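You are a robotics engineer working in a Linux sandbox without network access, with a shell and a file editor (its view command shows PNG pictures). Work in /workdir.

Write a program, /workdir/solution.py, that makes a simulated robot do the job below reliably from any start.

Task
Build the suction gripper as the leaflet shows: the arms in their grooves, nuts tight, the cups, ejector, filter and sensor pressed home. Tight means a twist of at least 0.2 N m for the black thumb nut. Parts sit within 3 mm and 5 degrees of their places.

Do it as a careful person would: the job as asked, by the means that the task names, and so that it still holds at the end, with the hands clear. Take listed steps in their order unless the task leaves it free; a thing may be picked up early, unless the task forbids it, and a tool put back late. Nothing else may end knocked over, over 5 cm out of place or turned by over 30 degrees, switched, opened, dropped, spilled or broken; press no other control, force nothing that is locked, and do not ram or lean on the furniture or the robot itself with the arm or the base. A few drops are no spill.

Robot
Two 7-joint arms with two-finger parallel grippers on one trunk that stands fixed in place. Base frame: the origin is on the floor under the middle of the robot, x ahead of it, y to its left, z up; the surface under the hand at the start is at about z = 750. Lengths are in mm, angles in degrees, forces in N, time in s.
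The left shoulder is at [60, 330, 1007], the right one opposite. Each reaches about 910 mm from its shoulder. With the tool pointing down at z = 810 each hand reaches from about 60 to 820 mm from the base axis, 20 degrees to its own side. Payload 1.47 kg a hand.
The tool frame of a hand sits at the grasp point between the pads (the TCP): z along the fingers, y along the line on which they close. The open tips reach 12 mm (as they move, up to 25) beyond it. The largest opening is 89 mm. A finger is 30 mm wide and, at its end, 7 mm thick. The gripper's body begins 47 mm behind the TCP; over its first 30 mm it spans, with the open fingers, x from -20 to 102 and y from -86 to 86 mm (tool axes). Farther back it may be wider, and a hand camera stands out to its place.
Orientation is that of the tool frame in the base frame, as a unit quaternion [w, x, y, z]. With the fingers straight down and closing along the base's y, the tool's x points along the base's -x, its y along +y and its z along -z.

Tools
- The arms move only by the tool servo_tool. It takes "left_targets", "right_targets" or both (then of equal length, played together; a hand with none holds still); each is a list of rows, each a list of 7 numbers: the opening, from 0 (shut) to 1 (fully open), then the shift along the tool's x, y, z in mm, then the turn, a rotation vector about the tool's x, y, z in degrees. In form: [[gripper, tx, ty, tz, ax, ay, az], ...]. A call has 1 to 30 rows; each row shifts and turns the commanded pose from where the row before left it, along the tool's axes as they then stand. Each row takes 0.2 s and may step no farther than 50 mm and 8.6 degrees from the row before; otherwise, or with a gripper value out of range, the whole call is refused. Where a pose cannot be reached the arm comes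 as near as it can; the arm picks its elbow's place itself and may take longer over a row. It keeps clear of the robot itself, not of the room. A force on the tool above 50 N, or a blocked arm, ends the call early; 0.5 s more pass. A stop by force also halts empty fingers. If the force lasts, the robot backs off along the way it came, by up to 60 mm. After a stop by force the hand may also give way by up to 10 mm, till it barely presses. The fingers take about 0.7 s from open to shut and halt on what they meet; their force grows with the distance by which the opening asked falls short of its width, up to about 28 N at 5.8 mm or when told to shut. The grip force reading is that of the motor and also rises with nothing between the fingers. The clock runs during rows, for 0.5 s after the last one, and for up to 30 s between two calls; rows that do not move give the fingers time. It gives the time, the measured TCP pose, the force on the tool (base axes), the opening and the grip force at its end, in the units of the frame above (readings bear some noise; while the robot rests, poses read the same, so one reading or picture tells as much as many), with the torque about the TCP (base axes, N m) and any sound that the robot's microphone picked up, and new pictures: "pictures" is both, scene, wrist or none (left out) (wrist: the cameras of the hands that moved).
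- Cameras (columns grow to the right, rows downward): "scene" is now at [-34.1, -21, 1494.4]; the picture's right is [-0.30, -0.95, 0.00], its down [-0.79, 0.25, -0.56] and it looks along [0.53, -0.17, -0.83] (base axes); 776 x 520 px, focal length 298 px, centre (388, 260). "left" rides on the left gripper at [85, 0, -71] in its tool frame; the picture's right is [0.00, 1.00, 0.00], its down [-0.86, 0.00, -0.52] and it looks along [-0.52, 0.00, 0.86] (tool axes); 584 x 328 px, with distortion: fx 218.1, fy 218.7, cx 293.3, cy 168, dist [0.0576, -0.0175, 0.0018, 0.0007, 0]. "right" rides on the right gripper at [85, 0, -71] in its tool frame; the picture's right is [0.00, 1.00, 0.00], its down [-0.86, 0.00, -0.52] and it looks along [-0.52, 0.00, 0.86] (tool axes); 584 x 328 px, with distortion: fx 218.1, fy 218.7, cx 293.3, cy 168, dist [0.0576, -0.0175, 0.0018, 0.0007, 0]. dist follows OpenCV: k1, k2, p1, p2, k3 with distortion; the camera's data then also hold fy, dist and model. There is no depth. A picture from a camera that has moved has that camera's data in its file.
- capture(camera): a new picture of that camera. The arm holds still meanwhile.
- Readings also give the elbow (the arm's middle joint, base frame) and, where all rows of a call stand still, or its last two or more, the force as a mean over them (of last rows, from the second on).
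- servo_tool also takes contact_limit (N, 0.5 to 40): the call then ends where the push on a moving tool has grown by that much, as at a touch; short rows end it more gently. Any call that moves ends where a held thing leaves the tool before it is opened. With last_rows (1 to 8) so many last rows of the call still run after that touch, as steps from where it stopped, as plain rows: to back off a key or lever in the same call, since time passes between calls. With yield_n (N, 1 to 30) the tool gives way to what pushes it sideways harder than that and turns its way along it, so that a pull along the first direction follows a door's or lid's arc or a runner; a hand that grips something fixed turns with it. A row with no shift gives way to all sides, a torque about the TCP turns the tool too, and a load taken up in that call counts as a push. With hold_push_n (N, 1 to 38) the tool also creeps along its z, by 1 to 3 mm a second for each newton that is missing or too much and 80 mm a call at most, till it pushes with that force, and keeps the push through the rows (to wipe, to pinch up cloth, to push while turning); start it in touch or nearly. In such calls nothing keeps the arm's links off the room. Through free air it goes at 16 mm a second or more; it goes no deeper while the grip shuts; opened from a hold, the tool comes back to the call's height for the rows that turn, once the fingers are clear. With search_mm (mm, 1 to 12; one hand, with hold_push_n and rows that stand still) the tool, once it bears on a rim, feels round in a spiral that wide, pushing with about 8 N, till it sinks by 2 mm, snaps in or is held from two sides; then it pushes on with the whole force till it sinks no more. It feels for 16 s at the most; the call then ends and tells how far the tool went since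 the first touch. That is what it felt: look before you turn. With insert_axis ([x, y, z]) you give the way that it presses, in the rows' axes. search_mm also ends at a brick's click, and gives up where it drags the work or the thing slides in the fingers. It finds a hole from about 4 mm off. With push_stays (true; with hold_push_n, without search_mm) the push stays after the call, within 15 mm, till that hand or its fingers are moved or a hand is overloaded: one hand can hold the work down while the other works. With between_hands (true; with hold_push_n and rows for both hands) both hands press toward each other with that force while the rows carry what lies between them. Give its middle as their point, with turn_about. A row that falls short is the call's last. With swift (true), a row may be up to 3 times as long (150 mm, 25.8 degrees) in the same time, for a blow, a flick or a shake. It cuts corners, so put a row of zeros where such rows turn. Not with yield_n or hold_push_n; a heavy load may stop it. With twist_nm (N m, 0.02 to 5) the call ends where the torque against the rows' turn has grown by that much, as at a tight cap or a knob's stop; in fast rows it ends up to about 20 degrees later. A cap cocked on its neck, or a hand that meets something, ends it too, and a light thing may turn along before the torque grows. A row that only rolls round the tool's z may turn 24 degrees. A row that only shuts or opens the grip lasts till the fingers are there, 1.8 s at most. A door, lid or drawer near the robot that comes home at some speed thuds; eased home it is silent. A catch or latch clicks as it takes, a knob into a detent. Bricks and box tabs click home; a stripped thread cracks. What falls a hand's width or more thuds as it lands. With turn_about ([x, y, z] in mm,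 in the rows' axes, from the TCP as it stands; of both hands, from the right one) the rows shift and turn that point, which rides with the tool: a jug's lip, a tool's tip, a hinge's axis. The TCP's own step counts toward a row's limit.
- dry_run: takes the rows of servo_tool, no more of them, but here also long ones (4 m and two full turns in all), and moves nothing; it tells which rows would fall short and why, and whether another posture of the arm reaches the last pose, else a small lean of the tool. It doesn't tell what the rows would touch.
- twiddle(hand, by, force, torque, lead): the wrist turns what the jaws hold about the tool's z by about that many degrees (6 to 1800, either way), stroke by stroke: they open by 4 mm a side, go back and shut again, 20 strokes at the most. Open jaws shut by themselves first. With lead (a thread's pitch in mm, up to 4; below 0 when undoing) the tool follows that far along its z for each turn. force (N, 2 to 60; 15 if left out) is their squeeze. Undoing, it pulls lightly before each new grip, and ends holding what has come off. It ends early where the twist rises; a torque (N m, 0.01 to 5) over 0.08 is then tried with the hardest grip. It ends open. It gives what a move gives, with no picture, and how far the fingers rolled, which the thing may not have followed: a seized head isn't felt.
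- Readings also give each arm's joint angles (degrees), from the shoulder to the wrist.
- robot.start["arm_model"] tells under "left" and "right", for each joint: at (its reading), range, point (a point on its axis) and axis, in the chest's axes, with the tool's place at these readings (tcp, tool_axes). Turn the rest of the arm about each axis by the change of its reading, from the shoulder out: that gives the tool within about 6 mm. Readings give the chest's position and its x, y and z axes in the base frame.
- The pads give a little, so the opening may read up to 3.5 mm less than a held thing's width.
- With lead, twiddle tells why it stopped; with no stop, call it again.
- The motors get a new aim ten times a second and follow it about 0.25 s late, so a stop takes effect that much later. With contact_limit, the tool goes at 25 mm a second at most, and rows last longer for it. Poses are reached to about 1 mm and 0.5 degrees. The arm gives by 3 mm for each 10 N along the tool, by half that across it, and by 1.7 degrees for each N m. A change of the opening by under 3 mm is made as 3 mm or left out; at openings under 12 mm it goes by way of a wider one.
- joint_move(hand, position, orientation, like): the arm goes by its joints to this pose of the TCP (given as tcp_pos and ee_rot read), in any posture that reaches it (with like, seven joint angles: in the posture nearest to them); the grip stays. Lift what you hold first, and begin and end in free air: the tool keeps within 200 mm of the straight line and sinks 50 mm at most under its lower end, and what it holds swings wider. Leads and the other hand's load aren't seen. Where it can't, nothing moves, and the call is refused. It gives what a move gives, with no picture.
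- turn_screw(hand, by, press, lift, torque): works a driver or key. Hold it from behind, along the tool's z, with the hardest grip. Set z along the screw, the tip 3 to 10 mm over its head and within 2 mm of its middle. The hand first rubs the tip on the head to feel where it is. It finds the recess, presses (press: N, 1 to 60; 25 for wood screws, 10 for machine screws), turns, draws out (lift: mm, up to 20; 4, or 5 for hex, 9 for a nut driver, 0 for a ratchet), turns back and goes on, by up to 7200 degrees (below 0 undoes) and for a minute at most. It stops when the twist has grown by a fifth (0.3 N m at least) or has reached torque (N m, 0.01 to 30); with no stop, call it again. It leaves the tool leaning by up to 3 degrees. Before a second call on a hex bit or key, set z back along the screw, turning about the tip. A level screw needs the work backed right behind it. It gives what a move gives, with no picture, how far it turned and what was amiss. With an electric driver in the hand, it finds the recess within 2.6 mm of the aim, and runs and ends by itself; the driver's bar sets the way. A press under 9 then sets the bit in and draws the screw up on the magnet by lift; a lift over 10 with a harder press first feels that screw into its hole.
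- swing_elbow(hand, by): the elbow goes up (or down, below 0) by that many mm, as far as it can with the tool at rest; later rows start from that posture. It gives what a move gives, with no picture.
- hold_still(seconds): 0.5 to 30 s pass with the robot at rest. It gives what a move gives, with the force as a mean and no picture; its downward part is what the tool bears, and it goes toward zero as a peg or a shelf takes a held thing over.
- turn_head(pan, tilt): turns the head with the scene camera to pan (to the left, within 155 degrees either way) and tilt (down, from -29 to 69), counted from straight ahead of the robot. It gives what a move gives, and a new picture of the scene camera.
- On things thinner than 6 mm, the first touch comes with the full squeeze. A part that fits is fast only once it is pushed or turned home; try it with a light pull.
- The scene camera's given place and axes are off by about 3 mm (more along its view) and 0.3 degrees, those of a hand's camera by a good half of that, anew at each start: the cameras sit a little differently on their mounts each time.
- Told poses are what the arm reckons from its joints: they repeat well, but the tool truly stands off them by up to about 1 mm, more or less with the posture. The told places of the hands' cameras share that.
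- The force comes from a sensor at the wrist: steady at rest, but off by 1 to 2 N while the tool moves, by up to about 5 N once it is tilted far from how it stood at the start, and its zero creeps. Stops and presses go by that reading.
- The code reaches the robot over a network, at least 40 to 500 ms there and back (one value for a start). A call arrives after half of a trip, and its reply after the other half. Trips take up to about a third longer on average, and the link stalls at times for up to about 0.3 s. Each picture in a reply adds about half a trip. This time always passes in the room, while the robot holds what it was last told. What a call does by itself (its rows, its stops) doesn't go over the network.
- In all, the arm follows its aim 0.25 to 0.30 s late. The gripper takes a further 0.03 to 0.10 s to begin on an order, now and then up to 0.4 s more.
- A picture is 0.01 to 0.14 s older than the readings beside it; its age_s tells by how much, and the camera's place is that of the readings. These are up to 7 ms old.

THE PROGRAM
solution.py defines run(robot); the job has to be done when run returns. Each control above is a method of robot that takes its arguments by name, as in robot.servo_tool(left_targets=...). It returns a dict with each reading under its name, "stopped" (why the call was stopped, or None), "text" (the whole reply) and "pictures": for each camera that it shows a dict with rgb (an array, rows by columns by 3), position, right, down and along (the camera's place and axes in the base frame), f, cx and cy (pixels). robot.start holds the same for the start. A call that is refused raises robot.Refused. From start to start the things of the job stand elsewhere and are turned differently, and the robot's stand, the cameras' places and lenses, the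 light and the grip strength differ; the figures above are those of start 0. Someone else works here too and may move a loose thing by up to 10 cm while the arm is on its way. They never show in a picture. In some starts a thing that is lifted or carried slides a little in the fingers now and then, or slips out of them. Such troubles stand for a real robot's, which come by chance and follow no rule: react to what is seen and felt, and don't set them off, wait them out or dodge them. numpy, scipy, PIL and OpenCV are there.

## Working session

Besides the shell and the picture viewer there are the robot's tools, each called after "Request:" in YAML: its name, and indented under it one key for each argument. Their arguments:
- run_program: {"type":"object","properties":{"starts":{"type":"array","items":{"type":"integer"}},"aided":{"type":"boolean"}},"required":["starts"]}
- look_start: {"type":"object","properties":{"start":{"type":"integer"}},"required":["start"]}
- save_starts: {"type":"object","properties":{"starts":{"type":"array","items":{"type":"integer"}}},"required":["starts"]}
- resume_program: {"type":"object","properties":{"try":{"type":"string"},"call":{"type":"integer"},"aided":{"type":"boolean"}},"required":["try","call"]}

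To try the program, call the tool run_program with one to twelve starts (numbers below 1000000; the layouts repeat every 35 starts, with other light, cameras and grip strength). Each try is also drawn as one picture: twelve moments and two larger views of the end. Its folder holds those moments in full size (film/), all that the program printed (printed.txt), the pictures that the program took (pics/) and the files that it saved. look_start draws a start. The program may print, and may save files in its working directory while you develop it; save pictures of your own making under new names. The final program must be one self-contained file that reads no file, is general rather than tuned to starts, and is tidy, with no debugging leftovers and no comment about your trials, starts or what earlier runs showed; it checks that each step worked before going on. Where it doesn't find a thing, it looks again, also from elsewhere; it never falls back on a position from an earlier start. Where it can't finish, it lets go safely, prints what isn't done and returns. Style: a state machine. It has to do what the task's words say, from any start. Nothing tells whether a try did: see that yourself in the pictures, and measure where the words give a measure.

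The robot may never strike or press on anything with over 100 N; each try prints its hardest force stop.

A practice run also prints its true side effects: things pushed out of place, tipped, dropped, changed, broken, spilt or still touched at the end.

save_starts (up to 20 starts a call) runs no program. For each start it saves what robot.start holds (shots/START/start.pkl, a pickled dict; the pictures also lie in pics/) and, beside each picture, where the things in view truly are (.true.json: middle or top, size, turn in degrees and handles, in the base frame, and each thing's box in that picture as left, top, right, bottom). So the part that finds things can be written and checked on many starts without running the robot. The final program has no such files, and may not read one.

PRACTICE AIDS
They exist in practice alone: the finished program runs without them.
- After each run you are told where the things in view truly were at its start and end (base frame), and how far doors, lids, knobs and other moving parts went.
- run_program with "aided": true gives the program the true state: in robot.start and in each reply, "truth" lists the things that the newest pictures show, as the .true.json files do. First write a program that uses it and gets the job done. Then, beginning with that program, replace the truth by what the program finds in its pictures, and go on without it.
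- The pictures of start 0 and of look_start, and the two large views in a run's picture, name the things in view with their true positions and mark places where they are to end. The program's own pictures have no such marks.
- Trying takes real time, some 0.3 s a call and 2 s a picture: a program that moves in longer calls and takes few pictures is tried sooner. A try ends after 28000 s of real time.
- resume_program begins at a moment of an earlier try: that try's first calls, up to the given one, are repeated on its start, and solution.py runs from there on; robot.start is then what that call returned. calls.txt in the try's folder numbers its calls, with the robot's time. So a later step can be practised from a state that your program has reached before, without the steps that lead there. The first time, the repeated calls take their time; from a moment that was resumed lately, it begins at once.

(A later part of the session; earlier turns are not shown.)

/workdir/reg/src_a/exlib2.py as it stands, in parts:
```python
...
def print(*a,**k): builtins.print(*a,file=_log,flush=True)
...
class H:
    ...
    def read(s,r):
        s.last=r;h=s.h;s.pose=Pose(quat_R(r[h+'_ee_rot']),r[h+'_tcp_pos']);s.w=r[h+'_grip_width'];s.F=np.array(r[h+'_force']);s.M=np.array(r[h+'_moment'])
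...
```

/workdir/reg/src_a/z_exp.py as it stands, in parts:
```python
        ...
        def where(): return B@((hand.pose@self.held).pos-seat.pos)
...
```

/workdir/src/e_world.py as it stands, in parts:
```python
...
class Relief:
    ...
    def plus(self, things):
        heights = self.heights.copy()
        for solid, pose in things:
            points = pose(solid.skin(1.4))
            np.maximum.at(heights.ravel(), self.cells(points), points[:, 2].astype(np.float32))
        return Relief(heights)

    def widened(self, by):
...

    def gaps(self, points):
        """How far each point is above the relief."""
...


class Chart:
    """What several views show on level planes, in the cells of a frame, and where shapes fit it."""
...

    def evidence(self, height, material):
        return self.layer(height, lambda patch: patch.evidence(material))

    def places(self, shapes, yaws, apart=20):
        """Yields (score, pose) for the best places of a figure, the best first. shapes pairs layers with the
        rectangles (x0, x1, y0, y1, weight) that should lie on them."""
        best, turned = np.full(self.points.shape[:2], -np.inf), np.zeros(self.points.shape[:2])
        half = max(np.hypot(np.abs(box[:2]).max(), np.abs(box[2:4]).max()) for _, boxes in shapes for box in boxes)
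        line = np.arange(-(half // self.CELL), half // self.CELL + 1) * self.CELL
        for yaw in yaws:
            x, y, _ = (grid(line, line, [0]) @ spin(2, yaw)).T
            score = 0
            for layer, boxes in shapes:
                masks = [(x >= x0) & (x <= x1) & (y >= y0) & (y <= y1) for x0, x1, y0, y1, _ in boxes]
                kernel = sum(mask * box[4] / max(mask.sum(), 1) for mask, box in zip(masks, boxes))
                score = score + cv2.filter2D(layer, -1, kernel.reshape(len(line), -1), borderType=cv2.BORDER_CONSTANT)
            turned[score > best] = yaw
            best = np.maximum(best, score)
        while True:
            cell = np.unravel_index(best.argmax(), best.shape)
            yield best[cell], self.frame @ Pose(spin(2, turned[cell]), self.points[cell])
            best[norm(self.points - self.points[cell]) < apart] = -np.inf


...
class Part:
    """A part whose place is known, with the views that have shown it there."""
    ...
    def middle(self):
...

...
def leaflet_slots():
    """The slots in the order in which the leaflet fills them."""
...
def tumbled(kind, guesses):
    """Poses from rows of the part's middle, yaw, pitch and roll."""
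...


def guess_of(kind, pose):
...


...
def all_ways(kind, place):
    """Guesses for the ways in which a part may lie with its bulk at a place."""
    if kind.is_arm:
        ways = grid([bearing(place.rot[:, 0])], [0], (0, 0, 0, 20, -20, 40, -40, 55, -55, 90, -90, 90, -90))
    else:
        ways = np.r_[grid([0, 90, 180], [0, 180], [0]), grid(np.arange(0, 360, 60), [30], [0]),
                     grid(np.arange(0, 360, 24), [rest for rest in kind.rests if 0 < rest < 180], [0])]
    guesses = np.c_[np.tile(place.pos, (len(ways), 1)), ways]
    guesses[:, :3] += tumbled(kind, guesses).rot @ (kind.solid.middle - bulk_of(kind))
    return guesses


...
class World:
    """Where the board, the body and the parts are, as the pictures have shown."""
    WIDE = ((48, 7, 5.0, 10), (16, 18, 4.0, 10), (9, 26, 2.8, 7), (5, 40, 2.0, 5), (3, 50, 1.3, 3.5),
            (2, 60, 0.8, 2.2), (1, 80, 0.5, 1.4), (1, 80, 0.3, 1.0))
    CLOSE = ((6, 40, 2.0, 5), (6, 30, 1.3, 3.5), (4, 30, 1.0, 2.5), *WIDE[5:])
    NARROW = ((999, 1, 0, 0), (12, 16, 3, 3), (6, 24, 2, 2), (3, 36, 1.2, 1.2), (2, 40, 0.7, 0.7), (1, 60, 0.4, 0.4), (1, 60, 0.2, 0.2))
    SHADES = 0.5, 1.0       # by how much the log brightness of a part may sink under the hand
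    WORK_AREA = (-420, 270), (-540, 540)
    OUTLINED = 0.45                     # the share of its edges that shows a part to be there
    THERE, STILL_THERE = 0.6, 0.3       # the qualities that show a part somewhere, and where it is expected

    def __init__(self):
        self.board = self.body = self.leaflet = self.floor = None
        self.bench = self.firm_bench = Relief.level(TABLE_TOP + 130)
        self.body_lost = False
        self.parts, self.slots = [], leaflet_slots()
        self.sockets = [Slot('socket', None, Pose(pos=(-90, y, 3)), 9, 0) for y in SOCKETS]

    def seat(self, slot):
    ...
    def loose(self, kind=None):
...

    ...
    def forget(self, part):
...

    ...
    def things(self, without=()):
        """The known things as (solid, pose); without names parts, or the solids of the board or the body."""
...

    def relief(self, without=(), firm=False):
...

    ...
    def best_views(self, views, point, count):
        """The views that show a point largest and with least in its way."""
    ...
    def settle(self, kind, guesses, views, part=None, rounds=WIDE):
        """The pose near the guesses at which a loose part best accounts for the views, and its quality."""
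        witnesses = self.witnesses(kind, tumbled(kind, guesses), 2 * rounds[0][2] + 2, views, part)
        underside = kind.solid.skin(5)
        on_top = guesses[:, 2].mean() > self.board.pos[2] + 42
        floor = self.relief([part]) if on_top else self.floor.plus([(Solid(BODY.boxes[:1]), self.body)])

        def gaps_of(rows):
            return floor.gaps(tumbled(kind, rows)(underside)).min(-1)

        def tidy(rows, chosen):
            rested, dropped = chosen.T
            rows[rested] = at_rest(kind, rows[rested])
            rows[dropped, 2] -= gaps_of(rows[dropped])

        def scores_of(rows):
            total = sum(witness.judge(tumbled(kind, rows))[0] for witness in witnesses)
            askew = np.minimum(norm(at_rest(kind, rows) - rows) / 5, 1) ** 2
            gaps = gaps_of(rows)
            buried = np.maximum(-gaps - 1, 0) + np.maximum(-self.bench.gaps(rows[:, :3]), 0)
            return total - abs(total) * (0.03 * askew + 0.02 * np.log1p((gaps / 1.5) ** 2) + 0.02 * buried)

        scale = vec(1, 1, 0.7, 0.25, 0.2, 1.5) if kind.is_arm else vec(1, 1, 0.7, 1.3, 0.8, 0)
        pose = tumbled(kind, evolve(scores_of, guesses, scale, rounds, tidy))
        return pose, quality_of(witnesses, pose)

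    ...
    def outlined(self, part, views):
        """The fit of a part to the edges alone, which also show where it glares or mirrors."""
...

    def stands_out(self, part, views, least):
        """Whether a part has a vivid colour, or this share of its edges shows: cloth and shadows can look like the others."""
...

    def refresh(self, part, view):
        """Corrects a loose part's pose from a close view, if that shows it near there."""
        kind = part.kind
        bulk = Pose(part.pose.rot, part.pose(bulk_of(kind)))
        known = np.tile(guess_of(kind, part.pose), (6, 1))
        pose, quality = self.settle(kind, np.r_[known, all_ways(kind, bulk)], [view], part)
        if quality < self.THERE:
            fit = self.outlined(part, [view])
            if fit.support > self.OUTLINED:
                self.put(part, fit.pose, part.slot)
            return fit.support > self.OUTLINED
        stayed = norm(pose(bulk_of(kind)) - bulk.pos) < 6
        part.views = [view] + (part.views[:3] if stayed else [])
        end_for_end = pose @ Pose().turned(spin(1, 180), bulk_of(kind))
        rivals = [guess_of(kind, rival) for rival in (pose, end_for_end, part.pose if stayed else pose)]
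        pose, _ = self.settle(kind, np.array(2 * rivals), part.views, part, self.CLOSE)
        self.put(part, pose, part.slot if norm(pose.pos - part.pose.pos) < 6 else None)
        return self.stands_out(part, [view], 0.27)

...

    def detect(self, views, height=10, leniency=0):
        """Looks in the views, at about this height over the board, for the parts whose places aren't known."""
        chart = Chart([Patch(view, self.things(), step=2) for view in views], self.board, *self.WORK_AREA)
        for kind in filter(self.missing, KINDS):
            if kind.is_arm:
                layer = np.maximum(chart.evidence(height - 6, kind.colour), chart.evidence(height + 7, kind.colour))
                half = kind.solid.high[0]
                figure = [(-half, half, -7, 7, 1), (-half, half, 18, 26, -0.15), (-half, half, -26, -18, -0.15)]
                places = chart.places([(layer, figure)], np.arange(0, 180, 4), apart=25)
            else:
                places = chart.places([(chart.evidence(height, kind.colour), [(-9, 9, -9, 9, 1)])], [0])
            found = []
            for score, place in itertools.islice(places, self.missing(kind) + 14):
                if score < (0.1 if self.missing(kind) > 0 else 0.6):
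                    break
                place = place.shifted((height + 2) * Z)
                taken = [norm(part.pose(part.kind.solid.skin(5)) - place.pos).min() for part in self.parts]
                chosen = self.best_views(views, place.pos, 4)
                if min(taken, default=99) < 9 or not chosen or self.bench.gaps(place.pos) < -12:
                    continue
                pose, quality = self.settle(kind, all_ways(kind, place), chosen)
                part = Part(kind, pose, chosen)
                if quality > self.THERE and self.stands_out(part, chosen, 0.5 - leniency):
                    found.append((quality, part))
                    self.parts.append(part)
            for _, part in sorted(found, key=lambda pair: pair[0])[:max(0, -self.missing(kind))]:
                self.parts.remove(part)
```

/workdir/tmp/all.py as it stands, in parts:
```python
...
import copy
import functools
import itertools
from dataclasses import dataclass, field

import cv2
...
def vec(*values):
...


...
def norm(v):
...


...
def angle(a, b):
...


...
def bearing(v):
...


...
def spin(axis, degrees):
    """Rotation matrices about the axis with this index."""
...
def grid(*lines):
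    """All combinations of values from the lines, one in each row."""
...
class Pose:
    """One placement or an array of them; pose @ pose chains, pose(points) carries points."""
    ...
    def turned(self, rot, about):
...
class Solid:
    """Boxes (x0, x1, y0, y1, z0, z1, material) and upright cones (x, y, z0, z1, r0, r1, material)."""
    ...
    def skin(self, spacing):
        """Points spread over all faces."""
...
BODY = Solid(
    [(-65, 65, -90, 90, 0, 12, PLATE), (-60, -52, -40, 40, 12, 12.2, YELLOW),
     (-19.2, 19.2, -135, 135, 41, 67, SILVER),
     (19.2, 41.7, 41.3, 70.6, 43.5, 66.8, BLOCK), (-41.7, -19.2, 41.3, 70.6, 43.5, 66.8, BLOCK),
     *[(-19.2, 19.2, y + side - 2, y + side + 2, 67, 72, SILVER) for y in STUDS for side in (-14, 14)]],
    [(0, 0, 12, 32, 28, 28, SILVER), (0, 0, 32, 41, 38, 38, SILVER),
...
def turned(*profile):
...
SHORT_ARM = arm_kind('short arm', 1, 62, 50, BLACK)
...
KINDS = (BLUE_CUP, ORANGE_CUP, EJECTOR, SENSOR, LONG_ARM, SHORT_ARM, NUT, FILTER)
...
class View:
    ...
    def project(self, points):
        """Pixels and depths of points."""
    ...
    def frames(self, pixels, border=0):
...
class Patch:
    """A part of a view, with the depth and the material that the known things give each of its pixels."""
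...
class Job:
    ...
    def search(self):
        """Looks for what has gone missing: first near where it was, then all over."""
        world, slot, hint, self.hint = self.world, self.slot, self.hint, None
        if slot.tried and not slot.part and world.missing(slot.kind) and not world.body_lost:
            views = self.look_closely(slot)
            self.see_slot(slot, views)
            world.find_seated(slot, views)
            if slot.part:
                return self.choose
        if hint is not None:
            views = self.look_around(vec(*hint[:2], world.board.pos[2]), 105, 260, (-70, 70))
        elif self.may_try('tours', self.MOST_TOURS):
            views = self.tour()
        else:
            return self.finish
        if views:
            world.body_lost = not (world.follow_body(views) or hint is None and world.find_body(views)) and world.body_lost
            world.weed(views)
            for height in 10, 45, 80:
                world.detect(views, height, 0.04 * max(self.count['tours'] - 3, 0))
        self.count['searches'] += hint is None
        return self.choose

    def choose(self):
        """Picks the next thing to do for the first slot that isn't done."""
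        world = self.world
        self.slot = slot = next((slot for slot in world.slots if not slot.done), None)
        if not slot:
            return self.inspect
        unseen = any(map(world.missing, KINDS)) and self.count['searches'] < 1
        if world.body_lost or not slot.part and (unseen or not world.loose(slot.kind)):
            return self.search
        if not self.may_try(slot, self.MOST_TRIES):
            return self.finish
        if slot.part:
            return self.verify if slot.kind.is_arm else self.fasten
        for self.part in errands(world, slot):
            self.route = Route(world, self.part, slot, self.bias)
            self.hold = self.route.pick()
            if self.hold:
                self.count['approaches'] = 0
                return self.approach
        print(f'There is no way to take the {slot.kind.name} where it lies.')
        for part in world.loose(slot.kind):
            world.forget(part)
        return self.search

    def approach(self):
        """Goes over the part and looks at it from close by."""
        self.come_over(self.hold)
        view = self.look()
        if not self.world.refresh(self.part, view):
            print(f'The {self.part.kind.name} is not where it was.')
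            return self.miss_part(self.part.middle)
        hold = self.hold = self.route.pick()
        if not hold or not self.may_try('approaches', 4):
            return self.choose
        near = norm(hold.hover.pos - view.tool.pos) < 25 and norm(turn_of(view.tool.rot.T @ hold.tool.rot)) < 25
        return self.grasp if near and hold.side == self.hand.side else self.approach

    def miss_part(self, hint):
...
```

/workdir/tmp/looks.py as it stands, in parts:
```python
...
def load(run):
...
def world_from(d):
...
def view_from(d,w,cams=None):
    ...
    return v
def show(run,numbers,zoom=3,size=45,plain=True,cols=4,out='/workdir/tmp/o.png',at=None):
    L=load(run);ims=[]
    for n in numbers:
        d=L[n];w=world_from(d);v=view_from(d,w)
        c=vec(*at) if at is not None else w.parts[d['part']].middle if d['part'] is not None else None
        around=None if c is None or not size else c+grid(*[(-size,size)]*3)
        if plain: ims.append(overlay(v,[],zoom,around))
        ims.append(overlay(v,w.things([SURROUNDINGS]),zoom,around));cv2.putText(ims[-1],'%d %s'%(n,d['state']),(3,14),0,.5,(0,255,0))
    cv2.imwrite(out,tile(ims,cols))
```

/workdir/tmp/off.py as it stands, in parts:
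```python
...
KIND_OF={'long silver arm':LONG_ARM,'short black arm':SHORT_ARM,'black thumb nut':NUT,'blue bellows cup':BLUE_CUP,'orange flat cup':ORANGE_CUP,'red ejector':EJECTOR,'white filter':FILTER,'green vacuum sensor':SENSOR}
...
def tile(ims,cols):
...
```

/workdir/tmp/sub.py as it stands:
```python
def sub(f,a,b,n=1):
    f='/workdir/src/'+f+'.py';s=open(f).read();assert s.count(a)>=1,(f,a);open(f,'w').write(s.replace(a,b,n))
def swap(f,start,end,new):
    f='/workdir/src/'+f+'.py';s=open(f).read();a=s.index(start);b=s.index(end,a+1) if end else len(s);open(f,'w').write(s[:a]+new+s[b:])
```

```bash
cd /workdir && python - <<'E'
exec(open('/workdir/tmp/sub.py').read())
sub('a_geom',"import functools\nimport itertools\n","import functools\nimport heapq\nimport itertools\n")
swap('e_world',"    def places(self, shapes","        best, turned = np.full",
'''    def places(self, shapes, yaws, apart=20, stance=Pose()):
        """Yields (score, pose) for the best places of a figure, the best first. shapes pairs layers with the
        rectangles (x0, x1, y0, y1, weight) that should lie on them; stance is how it stands over the plane."""
''')
sub('e_world',"self.frame @ Pose(spin(2, turned[cell]), self.points[cell])\n            best[norm(self.points - self.points[cell]) < apart] = -np.inf\n",
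'''self.frame @ Pose(spin(2, turned[cell]), self.points[cell]) @ stance
            best[norm(self.points - self.points[cell]) < apart] = -np.inf

    def proposals(self, kind, fallen):
        """Yields (score, pose) for the places where a part may be, the best first. One that has fallen may also
        lie on other things, or lean on them."""
        stances = [(12, 0), (47, 0), (82, 0)][:3 if fallen else 1]
        half, streams = kind.solid.high[0], []
        if kind.is_arm and fallen:
            stances += [(12 + half * np.sin(np.radians(pitch)), pitch) for pitch in (14, 28, 42, 56)]
        for height, pitch in stances:
            stance = Pose(spin(1, pitch), height * Z)
            if not kind.is_arm:
                streams.append(self.places([(self.evidence(height - 2, kind.colour), [(-9, 9, -9, 9, 1)])], [0], 20, stance))
                continue
            ends, shapes = stance(np.linspace(-half, half, 5 if pitch else 2)[:, None] * X), []
            for (x0, _, z0), (x1, _, z1) in itertools.pairwise(ends):
                layer = np.max([self.evidence((z0 + z1) / 2 + off, kind.colour) for off in (-8, 5)], 0)
                strips = (-7, 7, 1), (18, 26, -0.15), (-26, -18, -0.15)
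                shapes.append((layer / (len(ends) - 1), [(x0, x1, *strip) for strip in strips]))
            streams.append(self.places(shapes, np.arange(0, 360, 6) if pitch else np.arange(0, 180, 4), 25, stance))
        return heapq.merge(*streams, key=lambda pair: -pair[0])
''')
sub('e_world',"        ways = grid([bearing(place.rot[:, 0])], [0], (0, 0, 0, 20, -20, 40, -40, 55, -55, 90, -90, 90, -90))",
"        yaw, pitch, _ = guess_of(kind, place)[3:]\n        ways = grid([yaw], [pitch], (0, 0, 0, 20, -20, 40, -40, 55, -55, 90, -90, 90, -90))")
swap('e_world',"        on_top = guesses[:, 2].mean()","        def tidy(rows, chosen):",
'''        floors = self.floor.plus([(Solid(BODY.boxes[:1]), self.body)]), self.relief([part])

        def gaps_of(rows):
            """How far the part is over the floor or, if that is nearer, over the tops of other things."""
            points = tumbled(kind, rows)(underside)
            low, high = (floor.gaps(points).min(-1) for floor in floors)
            return np.where(abs(high) < low - 8, high, low)

''')
swap('e_world',"    def detect(self","            for _, part in sorted(found",
'''    def detect(self, views, fallen=False, leniency=0):
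        """Looks in the views for the parts whose places aren't known. What has led the hand astray before counts
        for less, till leniency makes up for that."""
        chart = Chart([Patch(view, self.things(), step=2) for view in views], self.board, *self.WORK_AREA)
        for kind in filter(self.missing, KINDS):
            found = []
            for score, place in itertools.islice(chart.proposals(kind, fallen), self.missing(kind) + 14 + 16 * fallen):
                if score < (0.1 if self.missing(kind) > 0 else 0.6):
                    break
                taken = [norm(part.pose(part.kind.solid.skin(5)) - place.pos).min() for part in self.parts]
                chosen = self.best_views(views, place.pos, 4)
                if min(taken, default=99) < 9 or not chosen or self.bench.gaps(place.pos) < -12:
                    continue
                pose, quality = self.settle(kind, all_ways(kind, place), chosen)
                part = Part(kind, pose, chosen)
                doubts = sum(other.kind is kind and norm(other.middle - part.middle) < 25 for other in self.given_up)
                quality -= 0.5 * max(doubts - leniency, 0)
                if (quality > self.THERE and part.middle[0] > self.BRINK
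                        and self.stands_out(part, chosen, 0.5 - 0.04 * leniency)):
                    found.append((quality, part))
                    self.parts.append(part)
''')
sub('e_world',"    WORK_AREA = (-420, 270), (-540, 540)\n","    WORK_AREA = (-420, 270), (-540, 540)\n    BRINK = 245.0                       # nearer to the robot than this, the table's edge mimics parts\n")
sub('e_world',"        self.parts, self.slots = [], leaflet_slots()\n","        self.parts, self.slots = [], leaflet_slots()\n        self.given_up = []      # parts that a close look hasn't borne out, or that couldn't be got at\n")
sub('g_job',"            for height in 10, 45, 80:\n                world.detect(views, height, 0.04 * max(self.count['tours'] - 3, 0))\n","            world.detect(views, True, max(self.count['tours'] - 3, 0))\n")
sub('g_job',"        for part in world.loose(slot.kind):\n            world.forget(part)\n","        for part in world.loose(slot.kind):\n            world.given_up.append(part)\n            world.forget(part)\n")
sub('g_job',"is not where it was.')\n            return self.miss_part(self.part.middle)","is not where it was.')\n            self.world.given_up.append(self.part)\n            return self.miss_part(self.part.middle)")
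E
cat > tmp/t25.py <<'E'
# detection on the search looks of stored runs, against truth
exec(open('/workdir/tmp/off.py').read());exec(open('/workdir/tmp/looks.py').read())
import collections
C=collections.Counter();t0=time.time();most=int(sys.argv[2]) if len(sys.argv)>2 else 99
for f in sorted(glob.glob('runs/%s/looks.pkl'%sys.argv[1])):
    run=f.split('/')[1];L=load(run);groups=[]
    for n,d in enumerate(L):
        if d['state']!='search': continue
        if groups and groups[-1][-1]==n-1 and len(groups[-1])<10 and (len(groups[-1])!=2 or d['truth'] is None or n+1<len(L) and False): groups[-1].append(n)
        elif groups and groups[-1][-1]==n-1 and len(groups[-1])==2 and abs(d['picture']['position'][2]-1100)<45 and False: groups.append([n])
        else: groups.append([n])
    # regroup: consecutive search looks = an optional pair followed by tours
    runs_=[]
    for n,d in enumerate(L):
        if d['state']=='search':
            if runs_ and runs_[-1][-1]==n-1: runs_[-1].append(n)
            else: runs_.append([n])
    groups=[]
    for g in runs_:
        if len(g)>4: groups+=[g[:2]] if len(g)%10==2 else [];groups.append(g[-10:])
        else: groups.append(g[-2:])
    for g in groups[:most]:
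        S=[L[n] for n in g];w=world_from(S[-1]);V=[view_from(d,w) for d in S];before=list(w.parts)
        missing=[k for k in KINDS if w.missing(k)]
        if not missing: continue
        T={}
        for d in S:
            for t in d['truth'] or []:
                if KIND_OF.get(t['name']) in missing and 'centre' in t and not any(norm(vec(*c)-t['centre'])<8 for n,c in T if n==t['name']) and not any(p.kind is KIND_OF[t['name']] and norm(p.middle-t['centre'])<12 for p in before): T[t['name'],tuple(t['centre'])]=t
        t1=time.time();w.detect(V,True);out=[];new=[p for p in w.parts if p not in before]
        for t in T.values():
            k=KIND_OF[t['name']];P=[p for p in new if p.kind is k and norm(p.middle-t['centre'])<22]
            if not P: out.append('MISS %s %s tilt %s'%(k.name,t['centre'],t['tilt']));C['miss']+=1;continue
            p=P[0];e=p.middle-t['centre'];p.seen=1
            bad=norm(e)>6 or abs(angle(p.pose.axis,Z)-t['tilt'])>20;C['off' if bad else 'good']+=1
            out.append('%s %s %s %s tilt %s est %.0f'%('OFF' if bad else 'ok',k.name,t['centre'],e.round(),t['tilt'],angle(p.pose.axis,Z)))
        for p in new:
            if not hasattr(p,'seen'): out.append('PHANTOM %s %s'%(p.kind.name,p.middle.round()));C['phantom']+=1
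        print(run,g[0],len(g),'%.0fs'%(time.time()-t1),'; '.join(out),flush=True)
print(C,time.time()-t0)
E
cat reg/t21_a.txt | tail -3; python tmp/t25.py 017_start67 8
```

```text
017_start67 15 12s 
017_start7 15 9s 
Counter({'good': 179, 'off': 1}) 152.83566522598267
017_start67 29 2 0s ok ejector [330.0, -351.0, 759.0] [-0.  0.  0.] tilt 90 est 88
017_start67 33 2 13s ok long arm [557.0, 90.0, 793.0] [0. 0. 0.] tilt 8 est 6
017_start67 79 10 11s ok short arm [572.0, -152.0, 815.0] [1. 2. 0.] tilt 41 est 41
017_start67 108 10 13s ok short arm [572.0, -152.0, 815.0] [0. 1. 1.] tilt 41 est 41
017_start67 125 10 17s ok short arm [572.0, -152.0, 815.0] [-1.  1. -0.] tilt 41 est 41
017_start67 153 10 13s MISS short arm [572.0, -152.0, 815.0] tilt 41; PHANTOM short arm [ 247. -272.  862.]
017_start67 166 2 11s MISS short arm [572.0, -152.0, 815.0] tilt 41
017_start67 171 2 8s MISS short arm [572.0, -152.0, 815.0] tilt 41; PHANTOM short arm [ 528. -143.  795.]
Counter({'good': 5, 'miss': 3, 'phantom': 2}) 89.05005836486816
```

```bash
cd /workdir && cat > tmp/t26.py <<'E'
exec(open('/workdir/tmp/off.py').read());exec(open('/workdir/tmp/looks.py').read())
L=load('017_start67');print(''.join(d['state'][0].upper() if d['state']=='search' else d['state'][0] for d in L))
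for g in eval(sys.argv[1]):
    S=[L[n] for n in g];w=world_from(S[-1]);V=[view_from(d,w) for d in S]
    for p in list(w.parts):
        if p.kind is SHORT_ARM: w.forget(p)
    ch=Chart([Patch(v,w.things(),step=2) for v in V],w.board,*w.WORK_AREA)
    for s,pl in itertools.islice(ch.proposals(SHORT_ARM,True),8):
        c=w.best_views(V,pl.pos,4)
        if not c: print(g[0],'%.2f'%s,pl.pos,'no views');continue
        p,q=w.settle(SHORT_ARM,all_ways(SHORT_ARM,pl),c);P=Part(SHORT_ARM,p)
        print(g[0],'%.2f'%s,guess_of(SHORT_ARM,pl).round(),'->',guess_of(SHORT_ARM,p).round(),'q%.2f s%.2f'%(q,w.outlined(P,c).support))
E
python tmp/t26.py '[(50,51),(52,53),range(153,163),(171,172)]'
```

```text
ssssssssssssssssssssacmmmvvacSSacSSacmmmvvacsacsacSSSSSSSSSSSSSSSSSSSSSSSSSSSSSSSSSSSSSSSaSSSSSSSSSSSSSSSSSSSSSSSSSSSSaSSSSSSSSSSSSSSSSaSSSSSSSSSSSSSSSSSSSSSSSSSSSaSSSSaSSSSaSS
50 1.70 [ 832. -326.  819.  -42.   28.    0.] -> [ 827. -306.  768.  -40.   -1.  -93.] q0.47 s0.29
50 1.62 [ 629. -494.  819.  -84.   28.    0.] -> [ 622. -490.  810.  -77.   28.    2.] q1.22 s0.56
50 1.60 [ 637. -529.  806.  -78.   14.    0.] -> [ 635. -530.  803.  -73.   15.    1.] q1.06 s0.65
50 1.59 [ 563. -152.  807. -168.   14.   -0.] -> [ 579. -152.  799. -166.   18.   -5.] q0.46 s0.31
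50 1.59 [ 826. -318.  828.  -48.   42.    0.] -> [ 815. -319.  772.  -48.    1.    8.] q-0.02 s0.45
50 1.58 [ 570. -151.  819. -162.   28.   -0.] -> [ 576. -150.  810. -161.   31.   -3.] q0.65 s0.36
50 1.48 [ 566. -152.  834. -138.   56.   -0.] -> [ 579. -131.  777. -158.    2.  104.] q0.18 s0.17
50 1.44 [ 574. -152.  828. -162.   42.   -0.] -> [ 570. -151.  815. -161.   41.    0.] q1.39 s0.79
52 2.41 [260. 220. 827.  92.  -0.  -0.] -> [242. 211. 812.  89.  -1. -88.] q2.36 s0.58
52 2.38 [296. 144. 862. 116.  -0.  -0.] -> [284. 140. 846. 105.   1. -89.] q2.27 s0.10
52 2.35 [230. 258. 807. 102.  14.  -0.] -> [218. 255. 801.  93.   0. -90.] q2.33 s0.06
52 2.25 [284. 168. 862. 120.  -0.  -0.] -> [274. 158. 844. 111.   0. -90.] q2.25 s0.04
52 2.23 [316. 128. 862.  96.  -0.  -0.] -> [294. 133. 846.  89.  -0. -90.] q2.17 s0.66
52 2.23 [241. 201. 819. 126.  28.  -0.] -> [ 233.  196.  807.  115.    2. -112.] q2.35 s0.05
52 2.18 [230. 286. 807. 102.  14.  -0.] -> [ 211.  288.  779.  101.   12. -138.] q2.36 s0.23
52 2.17 [230. 230. 807. 108.  14.  -0.] -> [218. 229. 799.  99.  -0. -90.] q2.49 s0.12
153 1.78 [ 224. -292.  827.   92.   -0.   -0.] -> [ 200. -285.  805.   89.   -0.  -87.] q1.81 s0.92
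153 1.77 [ 248. -300.  862.   96.   -0.   -0.] -> [ 239. -299.  855.   89.    0.  -90.] q1.79 s0.98
153 1.70 [536. 293. 793.   0.  -0.   0.] -> [530. 312. 769.   5.   4. -77.] q0.17 s0.20
153 1.69 [ 622. -127.  834.   42.   56.    0.] -> [ 592. -130.  789.   35.   -1. -146.] q0.36 s0.27
153 1.60 [ 224. -320.  827.   88.   -0.   -0.] -> [ 208. -306.  815.   90.   -0.  -90.] q1.73 s0.81
153 1.53 [ 573. -150.  828. -168.   42.   -0.] -> [ 572. -152.  816. -161.   41.    1.] q1.46 s0.74
153 1.53 [564. 293. 793.   0.  -0.   0.] -> [566. 296. 776.   0.   1.  25.] q0.17 s0.30
153 1.53 [ 244. -272.  862.   96.   -0.   -0.] -> [ 247. -272.  862.   90.    0.    0.] q1.87 s0.91
171 2.03 [ 531. -120.  807.  -60.   14.    0.] -> [ 521. -125.  799.  -65.   18.   43.] q2.02 s0.36
171 2.01 [515. -93. 819. -72.  28.   0.] -> [513. -98. 808. -70.  23.  35.] q0.31 s0.40
171 1.92 [ 542. -144.  807.  -66.   14.    0.] -> [ 528. -143.  795.  -67.   16.   45.] q2.18 s0.74
171 1.83 [528. -91. 827. 132.  -0.  -0.] -> [ 528. -103.  820.  133.    0.  -48.] q1.22 s0.52
171 1.80 [484.   5. 862. 128.  -0.  -0.] -> [500.  21. 840. 132.  -1. 125.] q0.16 s0.43
171 1.76 [ 531. -113.  819.  -72.   28.    0.] -> [ 530. -120.  809.  -80.   29.   35.] q1.01 s0.54
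171 1.72 [ 568. -183.  792.  128.   -0.   -0.] -> [ 565. -179.  792.  136.   -1.  -49.] q1.36 s0.64
171 1.70 [500. -15. 862. 128.  -0.  -0.] -> [495. -25. 848. 133.   0. -56.] q0.58 s0.46
```

```bash
cd /workdir && python - <<'E'
exec(open('/workdir/tmp/sub.py').read())
sub('e_world',"    def refresh(self, part, view):",
'''    def is_borne(self, part):
        """Whether a part is on the table and has something under it; an arm, under both its halves."""
        skin = part.kind.solid.skin(5)
        gaps = self.relief().widened(4).gaps(part.pose(skin))
        halves = (skin[:, 0] > 0, skin[:, 0] < 0) if part.kind.is_arm else (...,)
        return part.middle[0] > self.BRINK and all(gaps[half].min() < 16 for half in halves)

    def refresh(self, part, view):''')
sub('e_world','''                if (quality > self.THERE and part.middle[0] > self.BRINK
                        and self.stands_out(part, chosen, 0.5 - 0.04 * leniency)):''',
'''                if quality > self.THERE and self.is_borne(part) and self.stands_out(part, chosen, 0.5 - 0.04 * leniency):''')
E
(python tmp/t25.py '014_start*' 6 > reg/t25_14.txt 2>&1 &); python tmp/t25.py '017_start*' 8
```

```text
017_start10 131 2 1s ok filter [394.0, -377.0, 761.0] [1. 1. 0.] tilt 90 est 89
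017_start10 137 2 1s ok filter [394.0, -377.0, 761.0] [1. 1. 0.] tilt 90 est 89
017_start10 149 2 3s MISS filter [398.0, 0.0, 771.0] tilt 180; PHANTOM filter [867.  66. 860.]
017_start10 201 10 10s MISS filter [398.0, 0.0, 771.0] tilt 180
017_start10 241 10 6s MISS filter [398.0, 0.0, 771.0] tilt 180
017_start10 260 10 5s MISS filter [398.0, 0.0, 771.0] tilt 180
017_start12 75 2 1s ok blue cup [422.0, -236.0, 766.0] [1. 1. 1.] tilt 180 est 180
017_start19 47 2 5s ok thumb nut [381.0, 209.0, 759.0] [ 0. -0.  1.] tilt 0 est 2
017_start2 87 2 1s ok blue cup [669.0, -404.0, 771.0] [ 0. -0. -0.] tilt 71 est 71
017_start21 37 2 27s ok long arm [319.0, 210.0, 772.0] [ 0.  1. -0.] tilt 0 est 0
017_start25 38 2 6s ok thumb nut [517.0, 114.0, 767.0] [ 1. -0.  1.] tilt 0 est 0
017_start25 127 2 1s ok ejector [399.0, 1.0, 759.0] [ 0. -1.  0.] tilt 90 est 90
017_start25 157 10 8s ok filter [551.0, -220.0, 781.0] [-1.  1.  0.] tilt 0 est 0
017_start25 176 2 2s ok filter [614.0, 36.0, 848.0] [-0. -1.  3.] tilt 0 est 0
017_start25 181 2 1s ok filter [398.0, 6.0, 772.0] [ 0. -0.  0.] tilt 0 est 0
017_start28 45 2 3s MISS thumb nut [525.0, 243.0, 771.0] tilt 90
017_start28 50 2 3s ok thumb nut [532.0, 168.0, 771.0] [ 1.  0. -0.] tilt 90 est 90
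017_start28 140 2 1s ok ejector [413.0, -279.0, 759.0] [-1. -1.  0.] tilt 90 est 90
017_start28 156 2 1s ok filter [420.0, -16.0, 761.0] [-0. -1.  1.] tilt 90 est 88
017_start29 42 2 1s ok thumb nut [541.0, 240.0, 767.0] [ 1. -1.  1.] tilt 0 est 0
017_start29 133 2 1s ok ejector [445.0, -131.0, 759.0] [-0. -1.  0.] tilt 90 est 90
017_start31 21 2 16s ok long arm [398.0, -75.0, 772.0] [-1. -0.  1.] tilt 0 est 1
017_start31 27 2 22s ok long arm [466.0, -44.0, 780.0] [-0. -1.  1.] tilt 0 est 1
017_start31 150 2 1s ok filter [472.0, -22.0, 769.0] [-1. -0. -0.] tilt 90 est 89
017_start33 28 2 26s ok long arm [335.0, -26.0, 772.0] [1. 2. 2.] tilt 0 est 2
017_start33 79 2 1s ok blue cup [408.0, 0.0, 766.0] [0. 0. 1.] tilt 180 est 180
017_start67 29 2 1s ok ejector [330.0, -351.0, 759.0] [-0.  0.  0.] tilt 90 est 88
017_start67 33 2 21s ok long arm [557.0, 90.0, 793.0] [0. 0. 0.] tilt 8 est 6
017_start67 79 10 21s ok short arm [572.0, -152.0, 815.0] [1. 2. 0.] tilt 41 est 41
017_start67 108 10 24s ok short arm [572.0, -152.0, 815.0] [0. 1. 1.] tilt 41 est 41
017_start67 125 10 29s ok short arm [572.0, -152.0, 815.0] [-1.  1. -0.] tilt 41 est 41
017_start67 153 10 22s ok short arm [572.0, -152.0, 815.0] [-0.  0.  1.] tilt 41 est 41
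017_start67 166 2 19s MISS short arm [572.0, -152.0, 815.0] tilt 41
017_start67 171 2 14s MISS short arm [572.0, -152.0, 815.0] tilt 41; PHANTOM short arm [ 528. -143.  795.]
017_start7 46 2 3s ok thumb nut [508.0, 51.0, 767.0] [0. 0. 1.] tilt 0 est 0
017_start7 116 2 1s ok orange cup [719.0, -75.0, 770.0] [-1. -1.  1.] tilt 67 est 66
017_start7 204 10 1s ok orange cup [719.0, -75.0, 770.0] [-1.  1.  2.] tilt 67 est 68
Counter({'good': 30, 'miss': 7, 'phantom': 2}) 318.7286694049835
```

```bash
cd /workdir && cat > tmp/t26.py <<'E'
exec(open('/workdir/tmp/off.py').read());exec(open('/workdir/tmp/looks.py').read())
run,K,at,groups=eval(sys.argv[1]);L=load(run);at=vec(*at)
for g in groups:
    S=[L[n] for n in g];w=world_from(S[-1]);V=[view_from(d,w) for d in S]
    for p in list(w.parts):
        if p.kind is K and not p.slot: w.forget(p)
    ch=Chart([Patch(v,w.things(),step=2) for v in V],w.board,*w.WORK_AREA)
    for i,(s,pl) in enumerate(itertools.islice(ch.proposals(K,True),200)):
        if i>3 and norm((pl.pos-at)*(1,1,.3))>20: continue
        c=w.best_views(V,pl.pos,4)
        if not c: print(g[0],i,'%.2f'%s,pl.pos,'no views');continue
        p,q=w.settle(K,all_ways(K,pl),c);P=Part(K,p)
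        print(g[0],i,'%.2f'%s,guess_of(K,pl).round(),'->',guess_of(K,p).round(),'q%.2f s%.2f'%(q,w.outlined(P,c).support),w.is_borne(P),[g[V.index(v)] for v in c])
E
python tmp/t26.py "'017_start10',FILTER,(398,0,771),[(149,150),range(201,211),range(260,270)]"; cat reg/t25_14.txt
```

```text
149 0 1.13 [896.  70. 862. -49.   0.   0.] -> [894.  59. 838. 128.  89.   0.] q0.61 s0.15 True [150]
149 1 1.06 [836.  58. 792. -49.   0.   0.] -> [ 836.   71.  774. -107.   89.    0.] q0.73 s0.51 True [150]
149 2 1.05 [840.  34. 862. -49.   0.   0.] -> [ 852.   37.  835. -119.   81.    0.] q0.44 s0.31 True [150, 149]
149 3 1.05 [868. 414. 862. -49.   0.   0.] -> [863. 427. 838. -17.  79.   0.] q0.27 s0.07 False [150]
201 0 1.75 [ 900. -270.  792.  -49.    0.    0.] -> [ 901. -276.  769.  172.   90.    0.] q0.56 s0.20 True [207, 209]
201 1 1.01 [228. 410. 863. -49.   0.   0.] -> [223. 417. 853. 102. 180.   0.] q1.40 s0.31 False [203]
201 2 0.91 [236. 382. 863. -49.   0.   0.] -> [ 238.  383.  860. -113.  179.    0.] q1.29 s0.23 False [203]
201 3 0.91 [232. 430. 863. -49.   0.   0.] -> [221. 435. 845.  80.  89.   0.] q1.42 s0.28 False [203]
201 74 0.13 [396.  -2. 792. -49.   0.   0.] -> [398.   0. 771. -36. 180.   0.] q1.46 s0.74 True [203, 208, 210, 201]
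260 0 2.43 [900. 142. 827. -49.   0.   0.] -> [ 916.  148.  813. -170.   90.    0.] q0.66 s0.09 True [266, 267, 269, 263]
260 1 2.35 [900. 138. 792. -49.   0.   0.] -> [904. 146. 778.  81.   1.   0.] q0.50 s0.07 True [266, 267, 269, 263]
260 2 1.56 [880. 138. 792. -49.   0.   0.] -> [876. 119. 772.  41.   7.   0.] q0.00 s0.00 True [266, 267, 269, 261]
260 3 1.47 [880. 142. 827. -49.   0.   0.] -> [ 892.  148.  814. -168.   87.    0.] q0.57 s0.16 True [266, 267, 269, 263]
014_start13 16 2 22s ok long arm [640.0, 42.0, 847.0] [1. 1. 3.] tilt 0 est 0
014_start13 155 2 1s ok filter [398.0, 1.0, 772.0] [ 1. -1. -0.] tilt 0 est 0
014_start16 10 10 3s ok filter [342.0, -369.0, 761.0] [-0.  1.  1.] tilt 90 est 89
014_start16 31 2 27s ok long arm [785.0, -31.0, 772.0] [-0. -1.  1.] tilt 0 est 1
014_start16 34 2 26s ok long arm [785.0, -31.0, 772.0] [-1. -1.  1.] tilt 0 est 0
014_start16 37 2 25s ok long arm [785.0, -31.0, 772.0] [-0. -1.  1.] tilt 0 est 1
014_start16 40 2 15s MISS long arm [785.0, -31.0, 772.0] tilt 0; PHANTOM long arm [784.  -6. 781.]
014_start16 43 2 28s ok long arm [785.0, -31.0, 772.0] [-1. -1.  1.] tilt 0 est 1
014_start20 15 2 1s ok blue cup [439.0, -352.0, 763.0] [-1. -0.  0.] tilt 85 est 83
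014_start20 97 2 1s ok blue cup [578.0, -44.0, 771.0] [-0. -1.  0.] tilt 85 est 83
014_start20 199 2 0s ok sensor [685.0, -192.0, 839.0] [ 0. -1.  1.] tilt 97 est 91
014_start20 204 2 1s ok sensor [586.0, -78.0, 770.0] [-1. -1.  0.] tilt 90 est 90
014_start27 145 2 1s ok filter [398.0, 2.0, 772.0] [-1.  1. -2.] tilt 0 est 0
014_start30 10 10 5s ok filter [337.0, -361.0, 761.0] [-2. -0.  0.] tilt 90 est 89
014_start30 24 2 17s ok long arm [334.0, 166.0, 760.0] [-1.  0.  0.] tilt 90 est 91
014_start30 30 2 27s ok long arm [310.0, 204.0, 772.0] [-1.  0.  1.] tilt 0 est 0
014_start30 175 10 10s MISS thumb nut [593.0, -122.0, 783.0] tilt 90
014_start32 66 2 6s ok thumb nut [516.0, -124.0, 767.0] [-1.  0.  1.] tilt 0 est 0
014_start32 208 10 1s ok ejector [726.0, -169.0, 767.0] [-1.  0. -0.] tilt 90 est 90
014_start34 16 2 14s MISS long arm [640.0, -8.0, 847.0] tilt 0
014_start34 136 2 1s ok ejector [506.0, -89.0, 767.0] [ 1.  1. -0.] tilt 90 est 90
014_start34 149 2 1s ok ejector [646.0, -279.0, 767.0] [ 0.  0. -0.] tilt 90 est 90
014_start34 173 2 7s MISS filter [383.0, -20.0, 761.0] tilt 90; PHANTOM filter [437. 396. 810.]
014_start34 186 2 1s ok filter [600.0, 24.0, 769.0] [-0.  1. -0.] tilt 90 est 89
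014_start34 208 10 10s MISS filter [607.0, -37.0, 839.0] tilt 58
014_start35 10 10 5s ok filter [479.0, -318.0, 769.0] [ 2. -0.  0.] tilt 90 est 89
014_start35 39 2 24s ok long arm [320.0, -300.0, 760.0] [ 3. -1. -1.] tilt 90 est 101
014_start35 45 2 25s ok long arm [318.0, -300.0, 760.0] [ 3. -1. -1.] tilt 90 est 101
014_start35 49 10 16s ok long arm [318.0, -300.0, 760.0] [ 1. -0. -1.] tilt 90 est 90
```

```bash
cd /workdir && python - <<'E'
exec(open('/workdir/tmp/sub.py').read())
swap('e_world',"    def evidence(self, height, material):","    def places(",
'''    def evidence(self, height, material, beside=()):
        """The evidence for a material; what looks like one of those beside it doesn't count against it."""
        return self.layer(height, lambda patch: np.max(
            [patch.evidence(material), *[np.minimum(patch.evidence(other), 0) for other in beside]], 0))

''')
sub('e_world',"                streams.append(self.places([(self.evidence(height - 2, kind.colour), [(-9, 9, -9, 9, 1)])], [0], 20, stance))\n",
"                layer = self.evidence(height - 2, kind.colour, set(kind.solid.material))\n                streams.append(self.places([(layer, [(-9, 9, -9, 9, 1)])], [0], 20, stance))\n")
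swap('e_world',"    def is_borne(self","    def refresh(",
'''    def is_borne(self, kind, pose, relief, most):
        """Whether a part would be on the table, with the relief close under it; an arm, under both its halves."""
        skin, middle = kind.solid.skin(5), pose(kind.solid.middle)
        gaps = relief.gaps(pose(skin))
        halves = (skin[:, 0] > 0, skin[:, 0] < 0) if kind.is_arm else (...,)
        return middle[0] > self.BRINK and self.bench.gaps(middle) > -12 and all(gaps[half].min() < most for half in halves)

''')
swap('e_world',"            found = []\n            for score, place in itertools","            for _, part in sorted(found",
'''            found, relief, budget = [], self.relief().widened(8), self.missing(kind) + 14 + 10 * fallen
            for score, place in chart.proposals(kind, fallen):
                if score < (0.1 if self.missing(kind) > 0 else 0.6) or not budget:
                    break
                taken = [norm(part.pose(part.kind.solid.skin(5)) - place.pos).min() for part in self.parts]
                fits = min(taken, default=99) > 9 and self.is_borne(kind, place @ Pose(pos=-kind.solid.middle), relief, 20)
                chosen = fits and self.best_views(views, place.pos, 4)
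                if not chosen:
                    continue
                budget -= 1
                pose, quality = self.settle(kind, all_ways(kind, place), chosen)
                part = Part(kind, pose, chosen)
                doubts = sum(other.kind is kind and norm(other.middle - part.middle) < 25 for other in self.given_up)
                quality -= 0.5 * max(doubts - leniency, 0)
                if (quality > self.THERE and self.is_borne(kind, pose, relief, 16)
                        and self.stands_out(part, chosen, 0.5 - 0.04 * leniency)):
                    found.append((quality, part))
                    self.parts.append(part)
''')
E
sed -i 's/w.is_borne(P)/w.is_borne(K,p,w.relief().widened(8),16)/' tmp/t26.py
python tmp/t26.py "'017_start10',FILTER,(398,0,771),[(149,150),range(201,211),range(260,270)]"; cat reg/t25_14.txt | tail -12
```

```text
149 0 1.18 [896.  74. 862. -49.   0.   0.] -> [890.  70. 842.  52.  91.   0.] q0.36 s0.31 False [150]
149 1 1.10 [836.  58. 792. -49.   0.   0.] -> [ 836.   71.  774. -107.   89.    0.] q0.73 s0.51 True [150]
149 2 1.08 [840.  34. 862. -49.   0.   0.] -> [ 852.   37.  835. -119.   81.    0.] q0.44 s0.31 True [150, 149]
149 3 1.05 [868. 414. 862. -49.   0.   0.] -> [863. 427. 838. -17.  79.   0.] q0.27 s0.07 False [150]
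201 0 1.75 [ 900. -270.  792.  -49.    0.    0.] -> [ 901. -276.  769.  172.   90.    0.] q0.56 s0.20 True [207, 209]
201 1 1.01 [228. 410. 863. -49.   0.   0.] -> [223. 417. 853. 102. 180.   0.] q1.40 s0.31 False [203]
201 2 0.91 [236. 382. 863. -49.   0.   0.] -> [ 238.  383.  860. -113.  179.    0.] q1.29 s0.23 False [203]
201 3 0.91 [232. 430. 863. -49.   0.   0.] -> [221. 435. 845.  80.  89.   0.] q1.42 s0.28 False [203]
201 54 0.39 [396.  -2. 792. -49.   0.   0.] -> [398.   0. 771. -36. 180.   0.] q1.46 s0.74 True [203, 208, 210, 201]
260 0 2.43 [900. 142. 827. -49.   0.   0.] -> [ 916.  148.  813. -170.   90.    0.] q0.66 s0.09 True [266, 267, 269, 263]
260 1 2.35 [900. 138. 792. -49.   0.   0.] -> [904. 146. 778.  81.   1.   0.] q0.50 s0.07 True [266, 267, 269, 263]
260 2 1.56 [880. 138. 792. -49.   0.   0.] -> [876. 119. 772.  41.   7.   0.] q0.00 s0.00 False [266, 267, 269, 261]
260 3 1.47 [880. 142. 827. -49.   0.   0.] -> [ 892.  148.  814. -168.   87.    0.] q0.57 s0.16 True [266, 267, 269, 263]
260 67 0.10 [392.   2. 792. -49.   0.   0.] -> [397.  -1. 772. -32. 178.   0.] q1.84 s0.83 True [264]
014_start35 45 2 25s ok long arm [318.0, -300.0, 760.0] [ 3. -1. -1.] tilt 90 est 101
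014_start35 49 10 16s ok long arm [318.0, -300.0, 760.0] [ 1. -0. -1.] tilt 90 est 90
014_start35 91 10 18s OFF long arm [315.0, -300.0, 760.0] [-0.  2.  8.] tilt 90 est 65
014_start35 102 7 9s ok long arm [315.0, -300.0, 760.0] [3. 1. 1.] tilt 90 est 107
014_start36 55 2 2s MISS thumb nut [749.0, -108.0, 769.0] tilt 52
014_start36 60 2 1s MISS thumb nut [749.0, -108.0, 769.0] tilt 52
014_start36 65 2 1s MISS thumb nut [749.0, -108.0, 769.0] tilt 52
014_start36 70 2 2s MISS thumb nut [749.0, -108.0, 769.0] tilt 52
014_start36 79 10 4s ok thumb nut [749.0, -108.0, 769.0] [-1.  1.  0.] tilt 52 est 51
014_start36 244 10 1s ok ejector [581.0, -312.0, 767.0] [-1.  1.  0.] tilt 90 est 90
014_start43 141 2 1s ok ejector [720.0, -82.0, 771.0] [1. 1. 4.] tilt 67 est 75
014_start43 243 10 1s ok ejector [720.0, -82.0, 771.0] [-0. -0.  4.] tilt 67 est 77
```

```bash
cd /workdir && cat > tmp/t27.py <<'E'
exec(open('/workdir/tmp/off.py').read());exec(open('/workdir/tmp/looks.py').read())
run,K,at,g=eval(sys.argv[1]);L=load(run);at=vec(*at);S=[L[n] for n in g];w=world_from(S[-1]);ims=[]
for p in list(w.parts):
    if p.kind is K and not p.slot: w.forget(p)
for n,d in zip(g,S):
    v=view_from(d,w);uv,dd=v.project(at[None])
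    if not v.frames(uv,5)[0] or dd[0]<20: continue
    P=Patch(v,w.things(),at+grid(*[(-28,28)]*3));z=max(1,200//max(P.depth.shape))
    a=np.ascontiguousarray(v.rgb[P.window][...,::-1]);e=np.clip(P.evidence(K.colour)*40+128,0,255).astype(np.uint8)
    im=cv2.resize(np.vstack([a,np.dstack([e]*3)]),None,fx=z,fy=z,interpolation=cv2.INTER_NEAREST);cv2.putText(im,'%d d%d'%(n,dd[0]),(3,14),0,.5,(0,255,0));ims.append(im)
cv2.imwrite('tmp/o.png',tile(ims,6))
E
python tmp/t27.py "'017_start10',FILTER,(398,0,771),[*range(201,211),*range(260,270)]"
```

```text
(no output)
```

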